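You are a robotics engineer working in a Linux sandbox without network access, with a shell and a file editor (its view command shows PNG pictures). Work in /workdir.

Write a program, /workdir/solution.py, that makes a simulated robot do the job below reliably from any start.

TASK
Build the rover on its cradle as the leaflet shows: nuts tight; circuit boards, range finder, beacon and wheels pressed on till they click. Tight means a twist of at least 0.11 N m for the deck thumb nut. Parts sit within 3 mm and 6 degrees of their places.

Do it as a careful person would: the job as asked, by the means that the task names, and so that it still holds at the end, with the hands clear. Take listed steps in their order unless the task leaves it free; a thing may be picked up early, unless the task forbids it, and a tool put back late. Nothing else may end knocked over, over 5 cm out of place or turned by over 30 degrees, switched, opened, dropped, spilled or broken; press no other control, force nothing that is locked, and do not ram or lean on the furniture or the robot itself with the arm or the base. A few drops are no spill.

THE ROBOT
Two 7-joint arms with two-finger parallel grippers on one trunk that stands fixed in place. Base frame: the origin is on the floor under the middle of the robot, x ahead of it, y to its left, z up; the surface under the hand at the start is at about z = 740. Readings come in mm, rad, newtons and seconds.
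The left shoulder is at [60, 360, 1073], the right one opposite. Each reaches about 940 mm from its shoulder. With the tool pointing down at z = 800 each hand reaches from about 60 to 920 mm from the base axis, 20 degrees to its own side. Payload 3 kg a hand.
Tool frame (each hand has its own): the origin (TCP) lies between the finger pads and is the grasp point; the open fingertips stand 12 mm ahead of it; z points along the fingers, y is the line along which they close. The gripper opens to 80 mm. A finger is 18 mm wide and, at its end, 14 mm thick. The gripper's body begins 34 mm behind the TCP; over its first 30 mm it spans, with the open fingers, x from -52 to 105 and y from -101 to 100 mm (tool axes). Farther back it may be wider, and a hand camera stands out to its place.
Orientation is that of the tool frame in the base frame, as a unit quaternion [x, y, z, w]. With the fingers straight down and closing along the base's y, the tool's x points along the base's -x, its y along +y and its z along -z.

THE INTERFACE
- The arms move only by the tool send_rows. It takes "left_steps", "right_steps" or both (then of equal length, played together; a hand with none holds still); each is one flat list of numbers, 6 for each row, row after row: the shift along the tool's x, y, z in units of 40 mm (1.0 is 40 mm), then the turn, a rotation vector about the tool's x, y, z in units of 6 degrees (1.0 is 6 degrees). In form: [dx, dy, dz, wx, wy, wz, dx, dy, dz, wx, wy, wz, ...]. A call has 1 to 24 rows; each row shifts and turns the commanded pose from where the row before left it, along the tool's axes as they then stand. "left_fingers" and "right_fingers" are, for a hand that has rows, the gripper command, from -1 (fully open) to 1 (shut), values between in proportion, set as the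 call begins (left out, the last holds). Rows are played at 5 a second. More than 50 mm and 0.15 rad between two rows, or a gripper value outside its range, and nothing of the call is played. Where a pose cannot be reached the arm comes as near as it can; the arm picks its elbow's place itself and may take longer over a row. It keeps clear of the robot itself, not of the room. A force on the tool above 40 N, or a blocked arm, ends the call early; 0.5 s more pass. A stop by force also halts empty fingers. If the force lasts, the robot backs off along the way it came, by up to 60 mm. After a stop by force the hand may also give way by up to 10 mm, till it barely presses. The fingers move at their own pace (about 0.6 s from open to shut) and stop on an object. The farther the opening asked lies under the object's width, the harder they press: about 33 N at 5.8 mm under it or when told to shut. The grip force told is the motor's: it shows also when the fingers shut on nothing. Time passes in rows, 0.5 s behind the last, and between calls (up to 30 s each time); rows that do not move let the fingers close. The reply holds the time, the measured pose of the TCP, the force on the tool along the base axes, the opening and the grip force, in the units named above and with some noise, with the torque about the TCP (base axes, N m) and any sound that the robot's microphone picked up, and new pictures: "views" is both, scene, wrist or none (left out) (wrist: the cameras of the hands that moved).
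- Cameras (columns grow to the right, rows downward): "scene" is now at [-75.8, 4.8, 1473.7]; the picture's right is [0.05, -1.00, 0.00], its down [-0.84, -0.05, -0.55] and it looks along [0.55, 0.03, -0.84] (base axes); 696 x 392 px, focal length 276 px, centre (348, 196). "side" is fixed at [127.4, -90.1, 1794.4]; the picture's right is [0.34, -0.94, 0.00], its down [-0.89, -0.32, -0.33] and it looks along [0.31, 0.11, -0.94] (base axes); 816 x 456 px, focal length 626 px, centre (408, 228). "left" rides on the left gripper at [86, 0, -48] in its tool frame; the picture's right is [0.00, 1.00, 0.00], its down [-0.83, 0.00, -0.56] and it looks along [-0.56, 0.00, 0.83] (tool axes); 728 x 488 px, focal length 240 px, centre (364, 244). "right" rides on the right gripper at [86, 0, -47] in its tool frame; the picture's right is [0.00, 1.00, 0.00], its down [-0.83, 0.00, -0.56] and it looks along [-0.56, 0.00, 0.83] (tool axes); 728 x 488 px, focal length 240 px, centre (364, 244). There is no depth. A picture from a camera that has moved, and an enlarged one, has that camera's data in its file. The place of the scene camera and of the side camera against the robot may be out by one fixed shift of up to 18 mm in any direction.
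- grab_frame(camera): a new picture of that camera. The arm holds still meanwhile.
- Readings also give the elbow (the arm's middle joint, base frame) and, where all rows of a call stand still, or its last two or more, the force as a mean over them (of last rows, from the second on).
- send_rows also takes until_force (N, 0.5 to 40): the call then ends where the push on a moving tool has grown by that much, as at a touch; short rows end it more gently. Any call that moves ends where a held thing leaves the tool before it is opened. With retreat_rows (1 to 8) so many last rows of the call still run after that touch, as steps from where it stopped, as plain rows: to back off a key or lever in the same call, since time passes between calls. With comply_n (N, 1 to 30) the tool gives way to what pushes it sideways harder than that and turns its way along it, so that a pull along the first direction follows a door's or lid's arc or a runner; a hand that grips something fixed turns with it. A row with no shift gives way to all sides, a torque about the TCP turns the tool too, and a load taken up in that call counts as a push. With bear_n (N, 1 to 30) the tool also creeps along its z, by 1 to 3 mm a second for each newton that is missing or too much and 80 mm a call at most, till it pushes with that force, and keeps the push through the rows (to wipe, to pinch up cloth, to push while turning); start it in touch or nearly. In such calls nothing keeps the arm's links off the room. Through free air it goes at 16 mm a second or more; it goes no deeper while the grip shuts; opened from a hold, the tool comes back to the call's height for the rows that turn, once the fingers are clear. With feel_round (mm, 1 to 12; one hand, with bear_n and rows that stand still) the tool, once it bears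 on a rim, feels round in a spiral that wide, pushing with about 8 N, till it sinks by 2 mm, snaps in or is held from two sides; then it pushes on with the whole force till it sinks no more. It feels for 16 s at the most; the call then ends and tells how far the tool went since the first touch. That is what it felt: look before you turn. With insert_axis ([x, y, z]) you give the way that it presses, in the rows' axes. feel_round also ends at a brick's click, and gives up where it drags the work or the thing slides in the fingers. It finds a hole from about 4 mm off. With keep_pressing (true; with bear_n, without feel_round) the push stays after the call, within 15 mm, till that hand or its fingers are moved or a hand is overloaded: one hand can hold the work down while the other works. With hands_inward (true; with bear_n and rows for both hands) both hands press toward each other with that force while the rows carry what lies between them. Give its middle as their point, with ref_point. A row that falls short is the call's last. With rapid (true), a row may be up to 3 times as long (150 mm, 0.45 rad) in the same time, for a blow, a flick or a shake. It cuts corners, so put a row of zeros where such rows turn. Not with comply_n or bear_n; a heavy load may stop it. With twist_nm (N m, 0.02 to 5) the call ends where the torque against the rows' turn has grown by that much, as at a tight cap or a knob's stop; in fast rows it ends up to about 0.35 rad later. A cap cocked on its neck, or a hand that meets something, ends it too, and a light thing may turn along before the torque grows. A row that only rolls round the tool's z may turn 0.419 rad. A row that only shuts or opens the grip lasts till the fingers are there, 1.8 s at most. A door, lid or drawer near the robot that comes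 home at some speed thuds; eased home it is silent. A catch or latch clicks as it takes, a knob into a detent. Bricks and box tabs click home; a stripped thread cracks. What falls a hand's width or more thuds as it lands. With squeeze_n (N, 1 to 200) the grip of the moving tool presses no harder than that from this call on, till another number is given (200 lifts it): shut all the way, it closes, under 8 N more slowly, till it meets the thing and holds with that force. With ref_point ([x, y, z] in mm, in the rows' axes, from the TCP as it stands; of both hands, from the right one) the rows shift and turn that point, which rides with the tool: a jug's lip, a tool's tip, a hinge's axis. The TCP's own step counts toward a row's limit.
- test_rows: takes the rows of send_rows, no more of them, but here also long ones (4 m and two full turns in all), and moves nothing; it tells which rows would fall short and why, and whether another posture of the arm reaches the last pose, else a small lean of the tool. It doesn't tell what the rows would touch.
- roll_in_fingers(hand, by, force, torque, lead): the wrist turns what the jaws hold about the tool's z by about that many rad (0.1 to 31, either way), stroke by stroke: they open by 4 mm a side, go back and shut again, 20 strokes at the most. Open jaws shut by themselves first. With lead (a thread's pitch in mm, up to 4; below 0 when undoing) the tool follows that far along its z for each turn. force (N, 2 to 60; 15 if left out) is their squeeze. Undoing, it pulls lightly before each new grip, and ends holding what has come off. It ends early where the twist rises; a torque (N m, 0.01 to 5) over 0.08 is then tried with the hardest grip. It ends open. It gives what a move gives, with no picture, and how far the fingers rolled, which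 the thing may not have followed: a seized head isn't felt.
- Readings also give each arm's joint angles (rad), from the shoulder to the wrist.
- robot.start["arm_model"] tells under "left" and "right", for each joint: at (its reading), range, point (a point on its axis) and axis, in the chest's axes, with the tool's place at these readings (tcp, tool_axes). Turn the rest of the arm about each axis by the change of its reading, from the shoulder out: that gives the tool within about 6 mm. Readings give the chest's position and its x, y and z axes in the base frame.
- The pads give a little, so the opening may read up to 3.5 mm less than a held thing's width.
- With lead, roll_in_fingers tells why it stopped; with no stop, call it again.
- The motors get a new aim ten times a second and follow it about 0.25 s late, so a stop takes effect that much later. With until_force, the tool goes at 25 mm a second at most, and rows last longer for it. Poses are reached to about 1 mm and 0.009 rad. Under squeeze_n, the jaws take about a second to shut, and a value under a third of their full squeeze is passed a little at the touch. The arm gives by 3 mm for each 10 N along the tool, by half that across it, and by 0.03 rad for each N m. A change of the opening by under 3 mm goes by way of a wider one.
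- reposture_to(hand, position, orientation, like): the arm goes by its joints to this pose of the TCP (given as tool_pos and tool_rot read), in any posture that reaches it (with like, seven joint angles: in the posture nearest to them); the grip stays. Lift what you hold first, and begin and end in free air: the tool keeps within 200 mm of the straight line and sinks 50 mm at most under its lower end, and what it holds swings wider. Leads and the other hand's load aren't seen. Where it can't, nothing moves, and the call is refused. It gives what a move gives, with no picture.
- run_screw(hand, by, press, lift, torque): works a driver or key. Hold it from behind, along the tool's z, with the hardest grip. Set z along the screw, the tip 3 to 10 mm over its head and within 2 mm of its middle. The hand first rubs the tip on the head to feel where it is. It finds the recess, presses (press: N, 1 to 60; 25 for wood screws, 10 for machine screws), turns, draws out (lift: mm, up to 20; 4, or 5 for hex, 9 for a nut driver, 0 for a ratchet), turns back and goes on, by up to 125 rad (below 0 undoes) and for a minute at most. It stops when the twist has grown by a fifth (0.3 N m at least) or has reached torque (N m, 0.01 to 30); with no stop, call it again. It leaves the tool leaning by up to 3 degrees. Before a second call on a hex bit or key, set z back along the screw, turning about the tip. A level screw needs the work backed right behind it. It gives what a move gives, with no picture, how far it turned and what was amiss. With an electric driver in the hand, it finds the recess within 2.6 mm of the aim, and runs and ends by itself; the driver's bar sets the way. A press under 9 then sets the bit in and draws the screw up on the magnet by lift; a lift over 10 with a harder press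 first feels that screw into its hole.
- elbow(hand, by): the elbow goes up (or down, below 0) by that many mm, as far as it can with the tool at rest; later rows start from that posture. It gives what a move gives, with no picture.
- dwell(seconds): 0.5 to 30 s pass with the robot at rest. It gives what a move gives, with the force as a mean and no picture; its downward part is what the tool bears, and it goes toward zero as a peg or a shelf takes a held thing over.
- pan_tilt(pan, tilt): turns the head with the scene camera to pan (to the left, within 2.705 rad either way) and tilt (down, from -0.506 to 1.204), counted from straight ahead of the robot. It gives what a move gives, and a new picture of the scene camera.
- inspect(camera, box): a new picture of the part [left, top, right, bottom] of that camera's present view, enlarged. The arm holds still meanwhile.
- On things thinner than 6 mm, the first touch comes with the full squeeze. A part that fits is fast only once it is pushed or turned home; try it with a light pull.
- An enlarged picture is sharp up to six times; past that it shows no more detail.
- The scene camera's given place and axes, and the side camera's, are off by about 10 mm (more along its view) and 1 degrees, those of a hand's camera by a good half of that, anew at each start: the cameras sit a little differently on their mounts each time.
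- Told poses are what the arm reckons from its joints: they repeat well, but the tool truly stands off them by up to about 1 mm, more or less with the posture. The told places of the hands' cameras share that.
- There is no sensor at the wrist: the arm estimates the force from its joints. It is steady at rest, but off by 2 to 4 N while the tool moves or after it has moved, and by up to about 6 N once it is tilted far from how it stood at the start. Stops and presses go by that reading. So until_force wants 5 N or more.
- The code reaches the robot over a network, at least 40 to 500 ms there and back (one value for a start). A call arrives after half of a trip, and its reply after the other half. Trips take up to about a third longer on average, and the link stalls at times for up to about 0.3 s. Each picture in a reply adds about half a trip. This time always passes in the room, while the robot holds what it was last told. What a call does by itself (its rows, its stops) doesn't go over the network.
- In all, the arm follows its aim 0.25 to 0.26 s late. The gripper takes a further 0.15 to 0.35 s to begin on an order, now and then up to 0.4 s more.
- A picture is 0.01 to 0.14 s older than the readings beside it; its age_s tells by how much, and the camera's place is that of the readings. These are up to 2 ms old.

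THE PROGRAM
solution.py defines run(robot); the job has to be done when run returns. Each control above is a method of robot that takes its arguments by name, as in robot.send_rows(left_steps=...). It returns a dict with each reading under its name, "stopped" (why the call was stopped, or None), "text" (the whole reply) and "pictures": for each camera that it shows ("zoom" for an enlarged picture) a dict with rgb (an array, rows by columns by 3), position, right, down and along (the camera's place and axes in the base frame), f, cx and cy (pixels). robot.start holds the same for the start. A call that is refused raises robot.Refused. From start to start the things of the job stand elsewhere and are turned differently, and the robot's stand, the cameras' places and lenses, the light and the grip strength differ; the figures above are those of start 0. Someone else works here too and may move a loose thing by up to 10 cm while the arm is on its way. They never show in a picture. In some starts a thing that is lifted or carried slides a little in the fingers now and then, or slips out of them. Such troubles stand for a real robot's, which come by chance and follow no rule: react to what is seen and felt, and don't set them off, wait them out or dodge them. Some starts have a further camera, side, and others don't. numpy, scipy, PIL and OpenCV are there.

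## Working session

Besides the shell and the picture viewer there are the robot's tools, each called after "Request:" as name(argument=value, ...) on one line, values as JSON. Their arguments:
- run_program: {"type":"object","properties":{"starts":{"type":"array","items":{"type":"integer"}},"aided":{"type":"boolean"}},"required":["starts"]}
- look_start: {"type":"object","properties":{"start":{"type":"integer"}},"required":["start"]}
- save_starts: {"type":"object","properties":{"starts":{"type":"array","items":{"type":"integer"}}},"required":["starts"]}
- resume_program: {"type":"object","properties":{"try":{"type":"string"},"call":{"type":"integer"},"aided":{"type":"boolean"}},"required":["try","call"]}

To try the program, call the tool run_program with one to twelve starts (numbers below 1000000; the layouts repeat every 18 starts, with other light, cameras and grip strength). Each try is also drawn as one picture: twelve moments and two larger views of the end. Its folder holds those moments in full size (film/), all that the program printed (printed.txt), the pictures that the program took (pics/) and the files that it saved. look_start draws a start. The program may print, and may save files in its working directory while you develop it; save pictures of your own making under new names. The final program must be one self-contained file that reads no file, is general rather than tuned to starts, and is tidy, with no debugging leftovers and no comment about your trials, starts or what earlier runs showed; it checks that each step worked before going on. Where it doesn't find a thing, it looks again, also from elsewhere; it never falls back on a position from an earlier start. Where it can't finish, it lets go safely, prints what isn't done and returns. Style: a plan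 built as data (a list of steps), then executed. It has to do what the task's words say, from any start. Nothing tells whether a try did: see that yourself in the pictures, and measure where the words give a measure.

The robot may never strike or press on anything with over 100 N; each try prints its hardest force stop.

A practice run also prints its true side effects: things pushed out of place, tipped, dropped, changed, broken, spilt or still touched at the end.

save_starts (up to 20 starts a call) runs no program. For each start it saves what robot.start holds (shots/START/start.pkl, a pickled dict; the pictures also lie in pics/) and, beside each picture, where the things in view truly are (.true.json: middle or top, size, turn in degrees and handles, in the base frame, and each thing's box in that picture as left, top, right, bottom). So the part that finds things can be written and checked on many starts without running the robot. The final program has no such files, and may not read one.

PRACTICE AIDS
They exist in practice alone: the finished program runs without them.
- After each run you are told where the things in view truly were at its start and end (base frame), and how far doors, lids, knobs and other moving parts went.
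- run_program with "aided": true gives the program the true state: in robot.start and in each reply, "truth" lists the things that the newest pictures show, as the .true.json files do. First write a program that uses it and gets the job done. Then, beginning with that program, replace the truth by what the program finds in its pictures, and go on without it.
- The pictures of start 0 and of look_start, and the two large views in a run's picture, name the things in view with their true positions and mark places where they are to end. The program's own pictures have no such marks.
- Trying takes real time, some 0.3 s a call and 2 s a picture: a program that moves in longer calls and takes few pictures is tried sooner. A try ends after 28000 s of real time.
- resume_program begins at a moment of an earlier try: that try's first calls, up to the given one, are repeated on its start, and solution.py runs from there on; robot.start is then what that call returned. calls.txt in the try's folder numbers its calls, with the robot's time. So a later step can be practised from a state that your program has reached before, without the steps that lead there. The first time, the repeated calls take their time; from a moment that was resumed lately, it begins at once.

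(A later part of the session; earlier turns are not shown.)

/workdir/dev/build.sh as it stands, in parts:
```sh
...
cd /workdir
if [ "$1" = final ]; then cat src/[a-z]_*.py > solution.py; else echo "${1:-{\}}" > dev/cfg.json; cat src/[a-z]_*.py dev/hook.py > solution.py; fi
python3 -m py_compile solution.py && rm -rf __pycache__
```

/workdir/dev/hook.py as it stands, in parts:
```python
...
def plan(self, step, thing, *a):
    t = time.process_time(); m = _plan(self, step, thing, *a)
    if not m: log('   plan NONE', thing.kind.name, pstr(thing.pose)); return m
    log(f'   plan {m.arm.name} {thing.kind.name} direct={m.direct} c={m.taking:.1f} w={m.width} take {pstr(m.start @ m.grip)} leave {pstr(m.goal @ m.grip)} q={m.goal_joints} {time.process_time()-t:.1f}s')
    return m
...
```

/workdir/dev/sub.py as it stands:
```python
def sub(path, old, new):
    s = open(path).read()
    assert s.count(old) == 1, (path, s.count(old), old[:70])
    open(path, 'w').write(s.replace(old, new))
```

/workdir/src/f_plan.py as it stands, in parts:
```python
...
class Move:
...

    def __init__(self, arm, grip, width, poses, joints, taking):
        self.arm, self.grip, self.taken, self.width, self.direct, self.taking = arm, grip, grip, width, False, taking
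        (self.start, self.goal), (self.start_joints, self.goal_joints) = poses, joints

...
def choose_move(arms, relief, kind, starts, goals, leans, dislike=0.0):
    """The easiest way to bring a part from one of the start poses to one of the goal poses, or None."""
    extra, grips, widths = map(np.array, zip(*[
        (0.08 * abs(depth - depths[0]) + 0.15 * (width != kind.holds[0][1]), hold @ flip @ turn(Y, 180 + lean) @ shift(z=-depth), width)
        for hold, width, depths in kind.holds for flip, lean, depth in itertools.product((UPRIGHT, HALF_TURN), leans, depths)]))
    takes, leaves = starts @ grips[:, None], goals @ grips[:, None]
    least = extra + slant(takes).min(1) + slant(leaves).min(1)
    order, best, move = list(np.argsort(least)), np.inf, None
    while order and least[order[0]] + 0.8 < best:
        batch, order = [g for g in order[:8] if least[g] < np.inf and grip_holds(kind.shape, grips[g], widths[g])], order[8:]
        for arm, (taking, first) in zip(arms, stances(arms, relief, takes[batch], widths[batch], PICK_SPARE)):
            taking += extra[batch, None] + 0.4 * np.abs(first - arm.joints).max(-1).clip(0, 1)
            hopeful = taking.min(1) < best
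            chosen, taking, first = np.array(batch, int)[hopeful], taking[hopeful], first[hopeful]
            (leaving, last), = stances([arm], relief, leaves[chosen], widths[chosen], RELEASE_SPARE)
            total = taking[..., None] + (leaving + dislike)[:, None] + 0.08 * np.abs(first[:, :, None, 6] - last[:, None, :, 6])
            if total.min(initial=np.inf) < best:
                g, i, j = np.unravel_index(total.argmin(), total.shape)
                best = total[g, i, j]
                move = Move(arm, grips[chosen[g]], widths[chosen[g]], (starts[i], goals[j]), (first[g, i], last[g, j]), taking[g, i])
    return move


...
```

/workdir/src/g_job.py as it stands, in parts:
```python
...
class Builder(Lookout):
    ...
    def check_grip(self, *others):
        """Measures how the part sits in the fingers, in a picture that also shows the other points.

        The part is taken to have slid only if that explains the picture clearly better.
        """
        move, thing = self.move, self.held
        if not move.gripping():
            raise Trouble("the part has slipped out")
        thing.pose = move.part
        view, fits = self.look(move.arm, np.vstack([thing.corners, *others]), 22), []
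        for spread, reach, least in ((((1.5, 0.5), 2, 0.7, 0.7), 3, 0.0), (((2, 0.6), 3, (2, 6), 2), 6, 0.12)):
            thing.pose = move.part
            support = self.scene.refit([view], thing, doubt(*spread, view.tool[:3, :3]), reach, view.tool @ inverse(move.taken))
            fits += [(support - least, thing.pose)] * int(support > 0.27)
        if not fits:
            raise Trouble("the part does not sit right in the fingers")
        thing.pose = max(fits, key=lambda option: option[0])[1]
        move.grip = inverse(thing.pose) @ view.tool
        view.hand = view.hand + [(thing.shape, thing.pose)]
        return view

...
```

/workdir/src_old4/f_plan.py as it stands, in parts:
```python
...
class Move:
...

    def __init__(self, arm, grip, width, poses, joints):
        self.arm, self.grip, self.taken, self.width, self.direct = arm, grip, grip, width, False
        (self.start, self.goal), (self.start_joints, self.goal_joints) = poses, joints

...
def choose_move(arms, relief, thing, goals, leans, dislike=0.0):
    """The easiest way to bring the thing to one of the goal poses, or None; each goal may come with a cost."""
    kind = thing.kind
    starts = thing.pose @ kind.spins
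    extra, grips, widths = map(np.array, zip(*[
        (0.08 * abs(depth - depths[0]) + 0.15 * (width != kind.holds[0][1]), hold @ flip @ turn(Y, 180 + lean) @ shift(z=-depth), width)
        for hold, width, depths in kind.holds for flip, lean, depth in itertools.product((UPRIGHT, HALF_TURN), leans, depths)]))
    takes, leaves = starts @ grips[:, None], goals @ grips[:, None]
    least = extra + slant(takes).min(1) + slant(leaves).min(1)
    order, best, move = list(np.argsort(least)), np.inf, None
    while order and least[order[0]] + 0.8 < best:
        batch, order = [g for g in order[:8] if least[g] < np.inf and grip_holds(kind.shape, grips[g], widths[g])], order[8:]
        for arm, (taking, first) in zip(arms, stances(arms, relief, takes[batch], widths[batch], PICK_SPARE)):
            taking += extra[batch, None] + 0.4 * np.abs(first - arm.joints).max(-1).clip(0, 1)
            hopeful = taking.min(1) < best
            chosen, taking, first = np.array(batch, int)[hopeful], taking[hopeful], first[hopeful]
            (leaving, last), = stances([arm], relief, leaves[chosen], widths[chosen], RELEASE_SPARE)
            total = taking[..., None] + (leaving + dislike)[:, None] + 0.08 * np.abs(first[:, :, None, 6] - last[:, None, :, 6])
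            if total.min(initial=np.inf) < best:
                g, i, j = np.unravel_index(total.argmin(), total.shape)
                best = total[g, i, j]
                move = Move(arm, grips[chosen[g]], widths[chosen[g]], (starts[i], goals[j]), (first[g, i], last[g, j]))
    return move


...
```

```bash
cd /workdir; python - <<'E'
exec(open('/workdir/dev/sub.py').read())
sub('src/f_plan.py','''poses, joints, taking):
        self.arm, self.grip, self.taken, self.width, self.direct, self.taking = arm, grip, grip, width, False, taking''','''poses, joints):
        self.arm, self.grip, self.taken, self.width, self.direct = arm, grip, grip, width, False''')
sub('src/f_plan.py','''last[g, j]), taking[g, i])''','''last[g, j]))''')
sub('src/g_job.py','''            fits += [(support - least, thing.pose)] * int(support > 0.27)
''','''            if support > 0.27:
                fits.append((support - least, thing.pose))
''')
sub('dev/hook.py',''' c={m.taking:.1f}''','')
E
grep -n "taking" dev/*.py | cut -c1-160; cat dev/build.sh; cat src/a_geom.py; head -30 dev/t_plan.py
```

```text
dev/t_plan.py:33:            if len(sys.argv)==2 or not d or tilt(c)>14 or time.time()-t0>3 or m.taking>2.5: print(f'  {st.name:18} {th.kind.name} {m.arm.name[0
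#!/bin/bash
# usage: build.sh [final | JSON]
cd /workdir
if [ "$1" = final ]; then cat src/[a-z]_*.py > solution.py; else echo "${1:-{\}}" > dev/cfg.json; cat src/[a-z]_*.py dev/hook.py > solution.py; fi
python3 -m py_compile solution.py && rm -rf __pycache__
import contextlib
import itertools

import cv2
import numpy as np
from scipy.spatial.transform import Rotation

cv2.setNumThreads(1)

# ----------------------------------------------------------------------------
# Frames and solids (mm and degrees; a pose is a 4 x 4 matrix)
# ----------------------------------------------------------------------------

X, Y, Z = np.eye(3)
inverse = np.linalg.inv
MATERIALS = ["wood", "mat", "black", "yellow", "orange", "red", "green", "blue", "white", "shade", "metal", "hole"]
MAT, WHITE, SHADE, METAL = (MATERIALS.index(name) for name in ("mat", "white", "shade", "metal"))


def frame(place=(0, 0, 0), axes=np.eye(3)):
    pose = np.eye(4)
    pose[:3, :3], pose[:3, 3] = axes, place
    return pose


def shift(x=0.0, y=0.0, z=0.0):
    return frame((x, y, z))


def turn(axis, degrees):
    return frame(axes=Rotation.from_rotvec(np.radians(degrees) * np.asarray(axis, float)).as_matrix())


def moved(pose, points):
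    return np.asarray(points) @ pose[:3, :3].T + pose[:3, 3]


def carried(poses, points):
    """The points as each of many poses moves them."""
    return points @ poses[:, :3, :3].transpose(0, 2, 1) + poses[:, None, :3, 3]


def nudged(pose, twist):
    """The pose shifted by twist[:3] and turned about its own origin by twist[3:] (rad)."""
    return frame(pose[:3, 3] + twist[:3], Rotation.from_rotvec(twist[3:]).as_matrix() @ pose[:3, :3])


def twist_between(a, b):
    return np.r_[b[:3, 3] - a[:3, 3], Rotation.from_matrix(b[:3, :3] @ a[:3, :3].T).as_rotvec()]


def gap(a, b):
    """Distance and angle between two poses."""
    twist = twist_between(a, b)
    return np.linalg.norm(twist[:3]), np.degrees(np.linalg.norm(twist[3:]))


def tilt(pose):
    """How far the pose's z axis leans from the vertical, up or down."""
    return np.degrees(np.arccos(np.minimum(np.abs(pose[..., 2, 2]), 1)))


def unit(v):
    return v / np.maximum(np.linalg.norm(v, axis=-1, keepdims=True), 1e-9)


def lattice(xs, ys):
    return np.stack(np.meshgrid(xs, ys), -1)


def loft(material, rings, axis):
    """A convex solid through rings given as (outline, height along the axis)."""
    points = np.array([np.c_[outline, np.full(len(outline), height)] for outline, height in rings], float)
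    return material, np.roll(points, axis + 1, axis=2)


def block(material, x, y, z, axis=2, radius=0.0, bevel=0.0):
    """A box between the given limits, rounded about one axis and bevelled at that axis's ends."""
    (a0, a1), (b0, b1), (low, high) = np.roll([sorted(x), sorted(y), sorted(z)], -axis - 1, axis=0)

    def outline(inset):
        r = max(radius - inset, 0.05) if radius else 0
        k = inset + r
        corners = [(a1 - k, b1 - k), (a0 + k, b1 - k), (a0 + k, b0 + k), (a1 - k, b0 + k)]
        steps = np.linspace(0, 90, 5 if radius > 2.5 else 2) if radius else [0]
        return [(a + r * np.cos(t), b + r * np.sin(t))
                for i, (a, b) in enumerate(corners) for t in np.radians(90 * i + np.array(steps))]

    levels = [(bevel, low), (0, low + bevel), (0, high - bevel), (bevel, high)] if bevel else [(0, low), (0, high)]
    return loft(material, [(outline(inset), height) for inset, height in levels], axis)


def rod(material, centre, profile, axis=2, sides=24):
    """A turned solid; the profile lists (height, radius) with rising height."""
    t = np.arange(sides) * 2 * np.pi / sides
    circle = np.c_[np.cos(t), np.sin(t)]
    return loft(material, [(np.add(centre, r * circle), height) for height, r in profile], axis)


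def placed(pose, solids):
    return [(material, moved(pose, rings)) for material, rings in solids]


class Shape:
    """A union of convex solids, with what is needed to cast rays at it and to find its edges."""

    def __init__(self, solids):
        self.solids = solids
        normals, offsets, materials, ends, faces, self.first = [], [], [], [], [], []
        for material, rings in solids:
            m, n, _ = rings.shape
            ahead = np.roll(rings, -1, axis=1)
            sides = unit(np.cross(ahead[:-1] - rings[:-1], rings[1:] - rings[:-1])).reshape(-1, 3)
            up = unit(np.cross(rings[0], ahead[0]).sum(0))
            normal = np.vstack([sides, -up, up])
            base = len(materials)
            self.first.append(base)
            normals.append(normal)
            offsets.append((rings.reshape(-1, 3) @ normal.T).max(0))
            materials += [MATERIALS.index(material)] * len(normal)
            band = base + np.arange((m - 1) * n).reshape(m - 1, n)
            stack = np.vstack([np.full(n, base + len(sides)), band, np.full(n, base + len(sides) + 1)])
            ends += [np.stack([rings, ahead], 2).reshape(-1, 2, 3), np.stack([rings[:-1], rings[1:]], 2).reshape(-1, 2, 3)]
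            faces += [np.stack([stack[:-1], stack[1:]], 2).reshape(-1, 2),
                      np.stack([np.roll(band, 1, axis=1), band], 2).reshape(-1, 2)]
        self.normals, self.offsets = np.vstack(normals), np.concatenate(offsets)
        self.materials, self.ends, self.faces = np.array(materials), np.vstack(ends), np.vstack(faces)
        self.sharp = (self.normals[self.faces[:, 0]] * self.normals[self.faces[:, 1]]).sum(1) < 0.85
        self.spans = list(zip(self.first, self.first[1:] + [len(materials)]))
        self.hulls = [rings.reshape(-1, 3) for _, rings in solids]
        self.corners = np.vstack(self.hulls)
        self.low, self.high = self.corners.min(0), self.corners.max(0)
        self.middle, self.radius = (self.low + self.high) / 2, np.linalg.norm(self.high - self.low) / 2
        self.centres = np.array([hull.mean(0) for hull in self.hulls])
        self.radii = np.array([np.linalg.norm(hull - hull.mean(0), axis=1).max() for hull in self.hulls])

    def cast(self, origin, rays):
        """For unit rays from one origin: the distance to the first face hit, and that face (-1: none)."""
        depth, face = np.full(len(rays), np.inf), np.full(len(rays), -1)
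        toward = self.centres - origin
        passing = (toward @ rays.T).clip(0) ** 2 >= ((toward ** 2).sum(1) - self.radii ** 2)[:, None]
        for solid in np.flatnonzero(passing.any(1)):
            (a, b), near = self.spans[solid], np.flatnonzero(passing[solid])
            slope = rays[near] @ self.normals[a:b].T
            slope[np.abs(slope) < 1e-9] = 1e-9
            t = (self.offsets[a:b] - self.normals[a:b] @ origin) / slope
            enter = np.where(slope < 0, t, -np.inf)
            which = enter.argmax(1)
            enter = enter[np.arange(len(near)), which]
            hit = (enter > 0) & (enter < np.where(slope > 0, t, np.inf).min(1)) & (enter < depth[near])
            depth[near[hit]], face[near[hit]] = enter[hit], a + which[hit]
        return depth, face

    def looks(self, faces, pose):
        """The material that each face shows (-1: no face). White counts as shade unless it faces up."""
        material = np.where(faces >= 0, self.materials[faces], -1)
        return np.where((material == WHITE) & (self.normals[faces] @ pose[2, :3] < 0.5), SHADE, material)

    def distance(self, points):
        """Roughly how far each point lies outside the shape (below zero: inside)."""
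        return np.maximum.reduceat(points @ self.normals.T - self.offsets, self.first, axis=1).min(1)

    def skin(self, spacing):
        """Points spread over the surface, edges and corners included."""
        found = []
        for _, rings in self.solids:
            middles = rings.mean(1, keepdims=True) + np.zeros_like(rings)
            mesh = np.concatenate([middles[:1], rings, middles[-1:]])
            mesh = np.concatenate([mesh, mesh[:, :1]], 1)
            for axis in (0, 1):
                lengths = np.linalg.norm(np.diff(mesh, axis=axis), axis=2).max(1 - axis)
                at = np.concatenate([i + np.arange(0, 1, spacing / max(d, spacing)) for i, d in enumerate(lengths)])
                at = np.r_[at, len(lengths)]
                mesh = np.apply_along_axis(lambda line: np.interp(at, np.arange(len(line)), line), axis, mesh)
            found.append(mesh.reshape(-1, 3))
        points = np.vstack(found)
        points = points[np.argsort(-np.linalg.norm(points - self.middle, axis=1))]
        return points[np.unique(np.round(points / spacing * 1.3), axis=0, return_index=True)[1]]

    def outline(self, eye, spacing):
        """Points along the silhouettes and creases as seen from the eye, with the edges' directions."""
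        front = (self.normals @ eye > self.offsets)[self.faces]
        ends = self.ends[(front[:, 0] != front[:, 1]) | (front[:, 0] & self.sharp)]
        step = ends[:, 1] - ends[:, 0]
        length = np.linalg.norm(np.cross(step, unit(ends[:, 0] - eye)), axis=1) + 1e-9
        total = np.cumsum(length)
        at = np.arange(spacing / 2, total[-1], max(spacing, total[-1] / 1500))
        i = np.searchsorted(total, at)
        return ends[i, 1] - step[i] * ((total[i] - at) / length[i])[:, None], unit(step[i])
exec(open('/workdir/dev/dlib.py').read())
L=pickle.load(open('dev/labels.pkl','rb'))
CODE=dict(D='deck',W='wheel',S='shield',B='battery',C='controller',M='motor',b='beacon',F='finder',n='nut',s='spacer')
class R: pass
ims=[]
def diag(b,th):
    kind=th.kind; rel=Relief(b.scene,[th]); out=[]
    for hold,w,ds in kind.holds:
        for flip,lean,d in itertools.product((UPRIGHT,HALF_TURN),LEANS,ds):
            T=th.pose@kind.spins@hold@flip@turn(Y,180+lean)@shift(z=-d); T=T[np.isfinite(slant(T))]
            if not len(T): continue
            f=rel.headroom(carried(T,finger_points(w,w+PICK_SPARE)),1)[0]; h=rel.headroom(carried(T,HAND_POINTS),6)[0]
            out+=[(min(a-.6,(c-4)/3),a,c,lean,d,w,t) for a,c,t in zip(f,h,T)]
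    out.sort(key=lambda o:-o[0])
    for o in out[:2]: print('      f %.1f h %.1f lean %d d %.1f w %d'%o[1:6],pstr(o[6]),[round(a.solve(o[6])[1][0],1) for a in b.arms])
    i,j=(th.centre[:2]-rel.corner).astype(int); im=((Relief(b.scene).layers[1][i-130:i+130,j-130:j+130]-735)*3).clip(0,255).astype(np.uint8); im=cv2.applyColorMap(im,cv2.COLORMAP_TURBO)
    for p in moved(out[0][6],np.vstack([finger_points(out[0][5]+10),HAND_POINTS[HAND_POINTS[:,2]>-60]])): cv2.circle(im,(int(p[1]-rel.corner[1]-j+130),int(p[0]-rel.corner[0]-i+130)),0,(255,255,255))
    im=np.ascontiguousarray(im[::-1,::-1]); cv2.putText(im,f'{k} {kind.name}',(0,12),0,.5,(255,255,255)); cv2.imwrite(f'v/diag_{k}_{kind.name}.png',im)
for k in sys.argv[1:]:
    r=f'/workdir/runs/008_start{k}'; rb=R(); rb.start=pickle.load(open('shots/0/start.pkl','rb')); b=Builder(rb); b.examine=lambda t: print('  (examine)')
    C=truth_chassis(r); b.scene=sc=Scene(C); sc.leaflet=fit([(loadview(f'{r}/my/home_{a}',mounts()[r,a]),LEAFLET) for a in('left','right')],sc.leaflet,doubt(20,.5,.1,3),40)[0]
    sc.loose=[Thing(KINDS[CODE[c]],p) for c,p,t in L[r]]+[Thing(KINDS['wheel'],C@shift(60,150*s,2)@turn(X,90)) for s in SIDES]
    print('start',k,C[:3,3])
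    for st in PLAN:
        th=[t for t in sc.loose if t.kind is st.kind]
        if not th: print('  missing',st.name); sc.rover[st.name]=Thing(st.kind,b.seat(st)); continue
        th=min(th,key=lambda t:np.linalg.norm(t.centre-b.seat(st)[:3,3]))
        for i in range(3):
            t0=time.time()
            try: th,m=b.choose(st); d=m.direct
```

```bash
cd /workdir; ls; ls runs | tail -15; cat dev/build.sh; wc -l src/*.py; cat dev/hook.py
```

```text
dev
mont.py
pics
runs
shots
solution.py
src
src_old
src_old2
src_old3
src_old4
src_old5
src_old6
start0
v
018_start133
018_start134
018_start135
019_start144
019_start145
019_start146
019_start147
019_start151
019_start152
019_start154
019_start155
019_start156
019_start159
019_start160
019_start161
#!/bin/bash
# usage: build.sh [final | JSON]
cd /workdir
if [ "$1" = final ]; then cat src/[a-z]_*.py > solution.py; else echo "${1:-{\}}" > dev/cfg.json; cat src/[a-z]_*.py dev/hook.py > solution.py; fi
python3 -m py_compile solution.py && rm -rf __pycache__
  189 src/a_geom.py
  252 src/b_view.py
  142 src/c_parts.py
  278 src/d_find.py
  164 src/e_arm.py
  188 src/f_plan.py
  508 src/g_job.py
 1721 total


# ============================ DEV HOOK ============================
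import os, pickle, time, traceback, json
np.set_printoptions(precision=2, suppress=True, linewidth=200)
CFG = json.load(open('/workdir/dev/cfg.json'))
CFG = {**CFG, **CFG.get('per', {}).get(os.getcwd().split('start')[-1], {})}
_LOG = open('log.txt', 'w'); _N = [0]; _T0 = time.time(); _B = [None]
def log(*a):
    print(*a, file=_LOG, flush=True)
def pstr(T): return f"{T[:3,3]} {Rotation.from_matrix(T[:3,:3]).as_euler('xyz',degrees=True).round(1)}"
def tstr(a, b):
    t = twist_between(a, b); return f"{t[:3]} {np.degrees(t[3:]).round(1)}"
_ROUTINE = ('clock', 'left', 'right', 'chest', 'head')
_call = Link.call
def call(self, control, **k):
    _N[0] += 1
    try: r = _call(self, control, **k)
    except Trouble as e:
        log(f'#{_N[0]} {control} REFUSED {e}'); raise
    if control in ('inspect', 'grab_frame'): return r
    h = k.get('hand') or ('left' if 'left_steps' in k else 'right')
    o = {a: (np.round(b, 2).tolist() if not isinstance(b, (str, bool)) else b) for a, b in k.items() if not a.endswith('_steps') and a not in ('hand', 'like', 'orientation', 'position')}
    extra = [l[:150] for l in r['text'].split('\n') if l.strip() and not l.startswith(_ROUTINE) and not l.startswith('stopped')]
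    n = len(k.get(h + '_steps', [])) // 6
    log(f"#{_N[0]} {r['clock']:.0f}s {control[:6]} {h[0]} {n or ''} {o or ''} -> {r[h+'_tool_pos']} F{r[h+'_contact_force']} T{r[h+'_wrist_torque']} w{r[h+'_gripper_width']} g{r[h+'_grasp_force']}", *extra, *([f"STOP<{r['stopped'].split('; the commanded')[0].replace('stopped in ','')[:170]}>"] if r['stopped'] else []),
        *[f'KEY {a}' for a, b in r.items() if not a.startswith(_ROUTINE + ('stopped', 'the ')) and a not in ('text', 'stopped', 'pictures')])
    return r
Link.call = call
_glide = Arm.glide
def glide(self, pose, *a, **k):
    r = _glide(self, pose, *a, **k); log('      miss', tstr(pose, self.pose)); return r
Arm.glide = glide
_alook = Arm.look
_VIEWS = []
def alook(self, *a, **k):
    v = _alook(self, *a, **k); v.n = _N[0]; v.drawn = {}; _VIEWS.append(v)
    os.makedirs('my', exist_ok=True)
    pickle.dump(dict(f=v.f, cx=v.centre[0] + .5, cy=v.centre[1] + .5, tool=v.tool, opening=v.opening, arm=self.name, mount=self.mount, light=self.light, scene=_dump_scene()), open(f'my/{v.n:04d}.pkl', 'wb'))
    cv2.imwrite(f'my/{v.n:04d}.png', v.rgb[..., ::-1], [cv2.IMWRITE_PNG_COMPRESSION, 1])
    return v
Arm.look = alook
def _flush():
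    for v in _VIEWS: pickle.dump(v.drawn, open(f'my/{v.n:04d}.fit', 'wb'))
    _VIEWS.clear()
def _key(t):
    for n, x in _B[0].scene.rover.items():
        if x is t: return n
    return t.kind.name
_refit = Scene.refit
def refit(self, views, thing, *a, **k):
    p = thing.pose; s = _refit(self, views, thing, *a, **k)
    log(f'   refit {_key(thing)} v{[v.n for v in views]} s={s:.2f} d={tstr(p, thing.pose)}')
    for v in views: v.drawn[_key(thing)] = (thing.kind.name, thing.pose)
    return s
Scene.refit = refit
_fit = fit; _SUP = [0]
def fit(*a, **k):
    r = _fit(*a, **k); _SUP[0] = r[1]; return r
_rr = Scene.refit_rover
def rr(self, views, *a, **k):
    p = self.rover['chassis'].pose; s = _rr(self, views, *a, **k)
    log(f"   rover v{[v.n for v in views]} s={_SUP[0]:.2f}{'' if s else ' NO'} d={tstr(p, self.rover['chassis'].pose)} at {pstr(self.rover['chassis'].pose)}")
    for v in views:
        for n, t in self.rover.items(): v.drawn[n] = (t.kind.name, t.pose)
    return s
Scene.refit_rover = rr
_spot = Scene.spot
def spot(self, views, kind, *a, **k):
    f = _spot(self, views, kind, *a, **k)
    log(f'   spot {kind.name} v{[v.n for v in views][:2]}', *[f'| {m:.2f} {pstr(p)}' for m, p in f])
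    for v in views:
        for i, (m, p) in enumerate(f): v.drawn[f'{kind.name}{i}'] = (kind.name, p)
    return f
Scene.spot = spot
_plan = Builder.plan
def plan(self, step, thing, *a):
    t = time.process_time(); m = _plan(self, step, thing, *a)
    if not m: log('   plan NONE', thing.kind.name, pstr(thing.pose)); return m
    log(f'   plan {m.arm.name} {thing.kind.name} direct={m.direct} w={m.width} take {pstr(m.start @ m.grip)} leave {pstr(m.goal @ m.grip)} q={m.goal_joints} {time.process_time()-t:.1f}s')
    return m
Builder.plan = plan
_short = Builder.short; _S = [0]
def short(self, step):
    s = _short(self, step); (s != _S[0]) and log(f'   short {s:.2f} off {tstr(self.tool_at(step, s), self.move.arm.pose)}'); _S[0] = s; return s
Builder.short = short
_line_up = Builder.line_up; _OFF = set()
def line_up(self, step):
    _line_up(self, step)
    for w, d in CFG.get('offset', {}).items():
        if w in step.name and step.name not in _OFF:
            _OFF.add(step.name); log('   FORCED OFFSET', d); self.move.grip = self.move.grip @ shift(*d); self.move.arm.glide(self.tool_at(step, step.depth + 4))
Builder.line_up = line_up
_tinit = Trouble.__init__
def tinit(self, *a):
    log('   !! TROUBLE', *a); print(_N[0], str(a[0])[-48:], end='; '); _tinit(self, *a)
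Trouble.__init__ = tinit
def _dump_scene():
    s = _B[0] and _B[0].scene
    return s and dict(bench=s.bench, leaflet=s.leaflet, rover={n: (t.kind.name, t.pose) for n, t in s.rover.items()}, loose=[(t.kind.name, t.pose) for t in s.loose])
def _load_scene(d):
    s = Scene(d['bench']); s.leaflet = d['leaflet']; K = dict(KINDS, chassis=FRAME)
    s.rover = {n: Thing(K[k], frame(p[:3, 3], Rotation.from_matrix(p[:3, :3]).as_matrix())) for n, (k, p) in d['rover'].items()}; s.loose = [Thing(K[k], p) for k, p in d['loose']]
    return s
def topple(self, step, up):
    kind = step.kind
    def plan(step, thing, *a):
        self.scene.settle(thing); relief = Relief(self.scene, [thing])
        spots, costs = free_spots(relief, self.scene, thing, self.arms[int(self.seat(step)[1, 3] < 0)], 40)
        goals = np.array([shift(*s) @ kind.resting(turn(Z, y) @ (UPRIGHT if up else UPSIDE_DOWN)) for s in spots for y in range(0, 360, 45)])
        return choose_move(self.arms, relief, kind, thing.pose @ kind.spins, goals, LEANS, np.repeat(costs, 8))
    self.plan = plan
    self.pick(step); self.set_down(self.move.goal, self.move.goal_joints); del self.plan
    log('   TOPPLED', up, pstr(self.move.goal)); self.survey()
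_insert = Builder.insert; _DROPPED = set()
def insert(self, step):
    if step.name in CFG.get('drop', {}) and step.name not in _DROPPED:
        _DROPPED.add(step.name); arm = self.move.arm; d = CFG['drop'][step.name]
        if d == 'seat': self.travel(arm, raised(self.tool_at(step, step.depth + 5), 45), self.move.goal_joints)
        else: arm.glide(shift(*d) @ arm.pose)
        log('   DROPPED', d); arm.jaws(80); arm.jaws(0)
    _insert(self, step)
Builder.insert = insert
_wwr = wrong_way_round
def wrong_way_round(view, wheel):
    r = _wwr(view, wheel); log('   wheel side', 'FLIP' if r else 'kept', 'eye', unit(moved(inverse(wheel), view.camera[:3, 3]))[2].round(2)); return r
_fit_part = Builder.fit_part
def fit_part(self, step):
    if step.name in self.scene.rover or any(w in step.name for w in CFG.get('skip', ())): return
    _flush()
    log(f'=== {step.name} after call {_N[0]} real {time.time()-_T0:.0f}s cpu {time.process_time():.0f}s')
    st = dict(self.link.readings); st['pictures'] = {a.name: a.lens for a in self.arms}
    pickle.dump(dict(scene=_dump_scene(), start=st, arms=[(a.mount, a.light) for a in self.arms]), open(f'state_{_N[0]}.pkl', 'wb'))
    if step.name == CFG.get('stop'): raise SystemError('stop')
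    if step.name in CFG.get('topple', {}): topple(self, step, CFG['topple'][step.name])
    _fit_part(self, step)
    if step.name in self.scene.rover:
        p = self.scene.rover[step.name].pose; log('   SEATED', tstr(step.kind.aligned(self.seat(step), p), p))
Builder.fit_part = fit_part
_binit = Builder.__init__
def binit(self, robot):
    _B[0] = self
    if robot.start['clock'] < 1: return _binit(self, robot)
    d = pickle.load(open(f"/workdir/runs/{CFG['try']}/state_{CFG.get('state', CFG['call'])}.pkl", 'rb')); _N[0] = CFG['call']
    now = dict(robot.start); robot.start = d['start']; _binit(self, robot)
    self.link.readings.update({k: v for k, v in now.items() if k != 'pictures'})
    self.scene = _load_scene(d['scene'])
    for a, (m, l) in zip(self.arms, d['arms']): a.mount, a.light = m, l
    self.find_bench = lambda: None
Builder.__init__ = binit
_run = run
def run(robot):
    try:
        if CFG.get('exp'): exec(open('/workdir/dev/' + CFG['exp']).read(), dict(globals(), b=Builder(robot), robot=robot))
        else: _run(robot)
    except Exception as e:
        log(traceback.format_exc()); print('EXC', repr(e)[:80], 'call', _N[0])
    _flush(); log(f'=== end real {time.time()-_T0:.0f}s cpu {time.process_time():.0f}s')
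```

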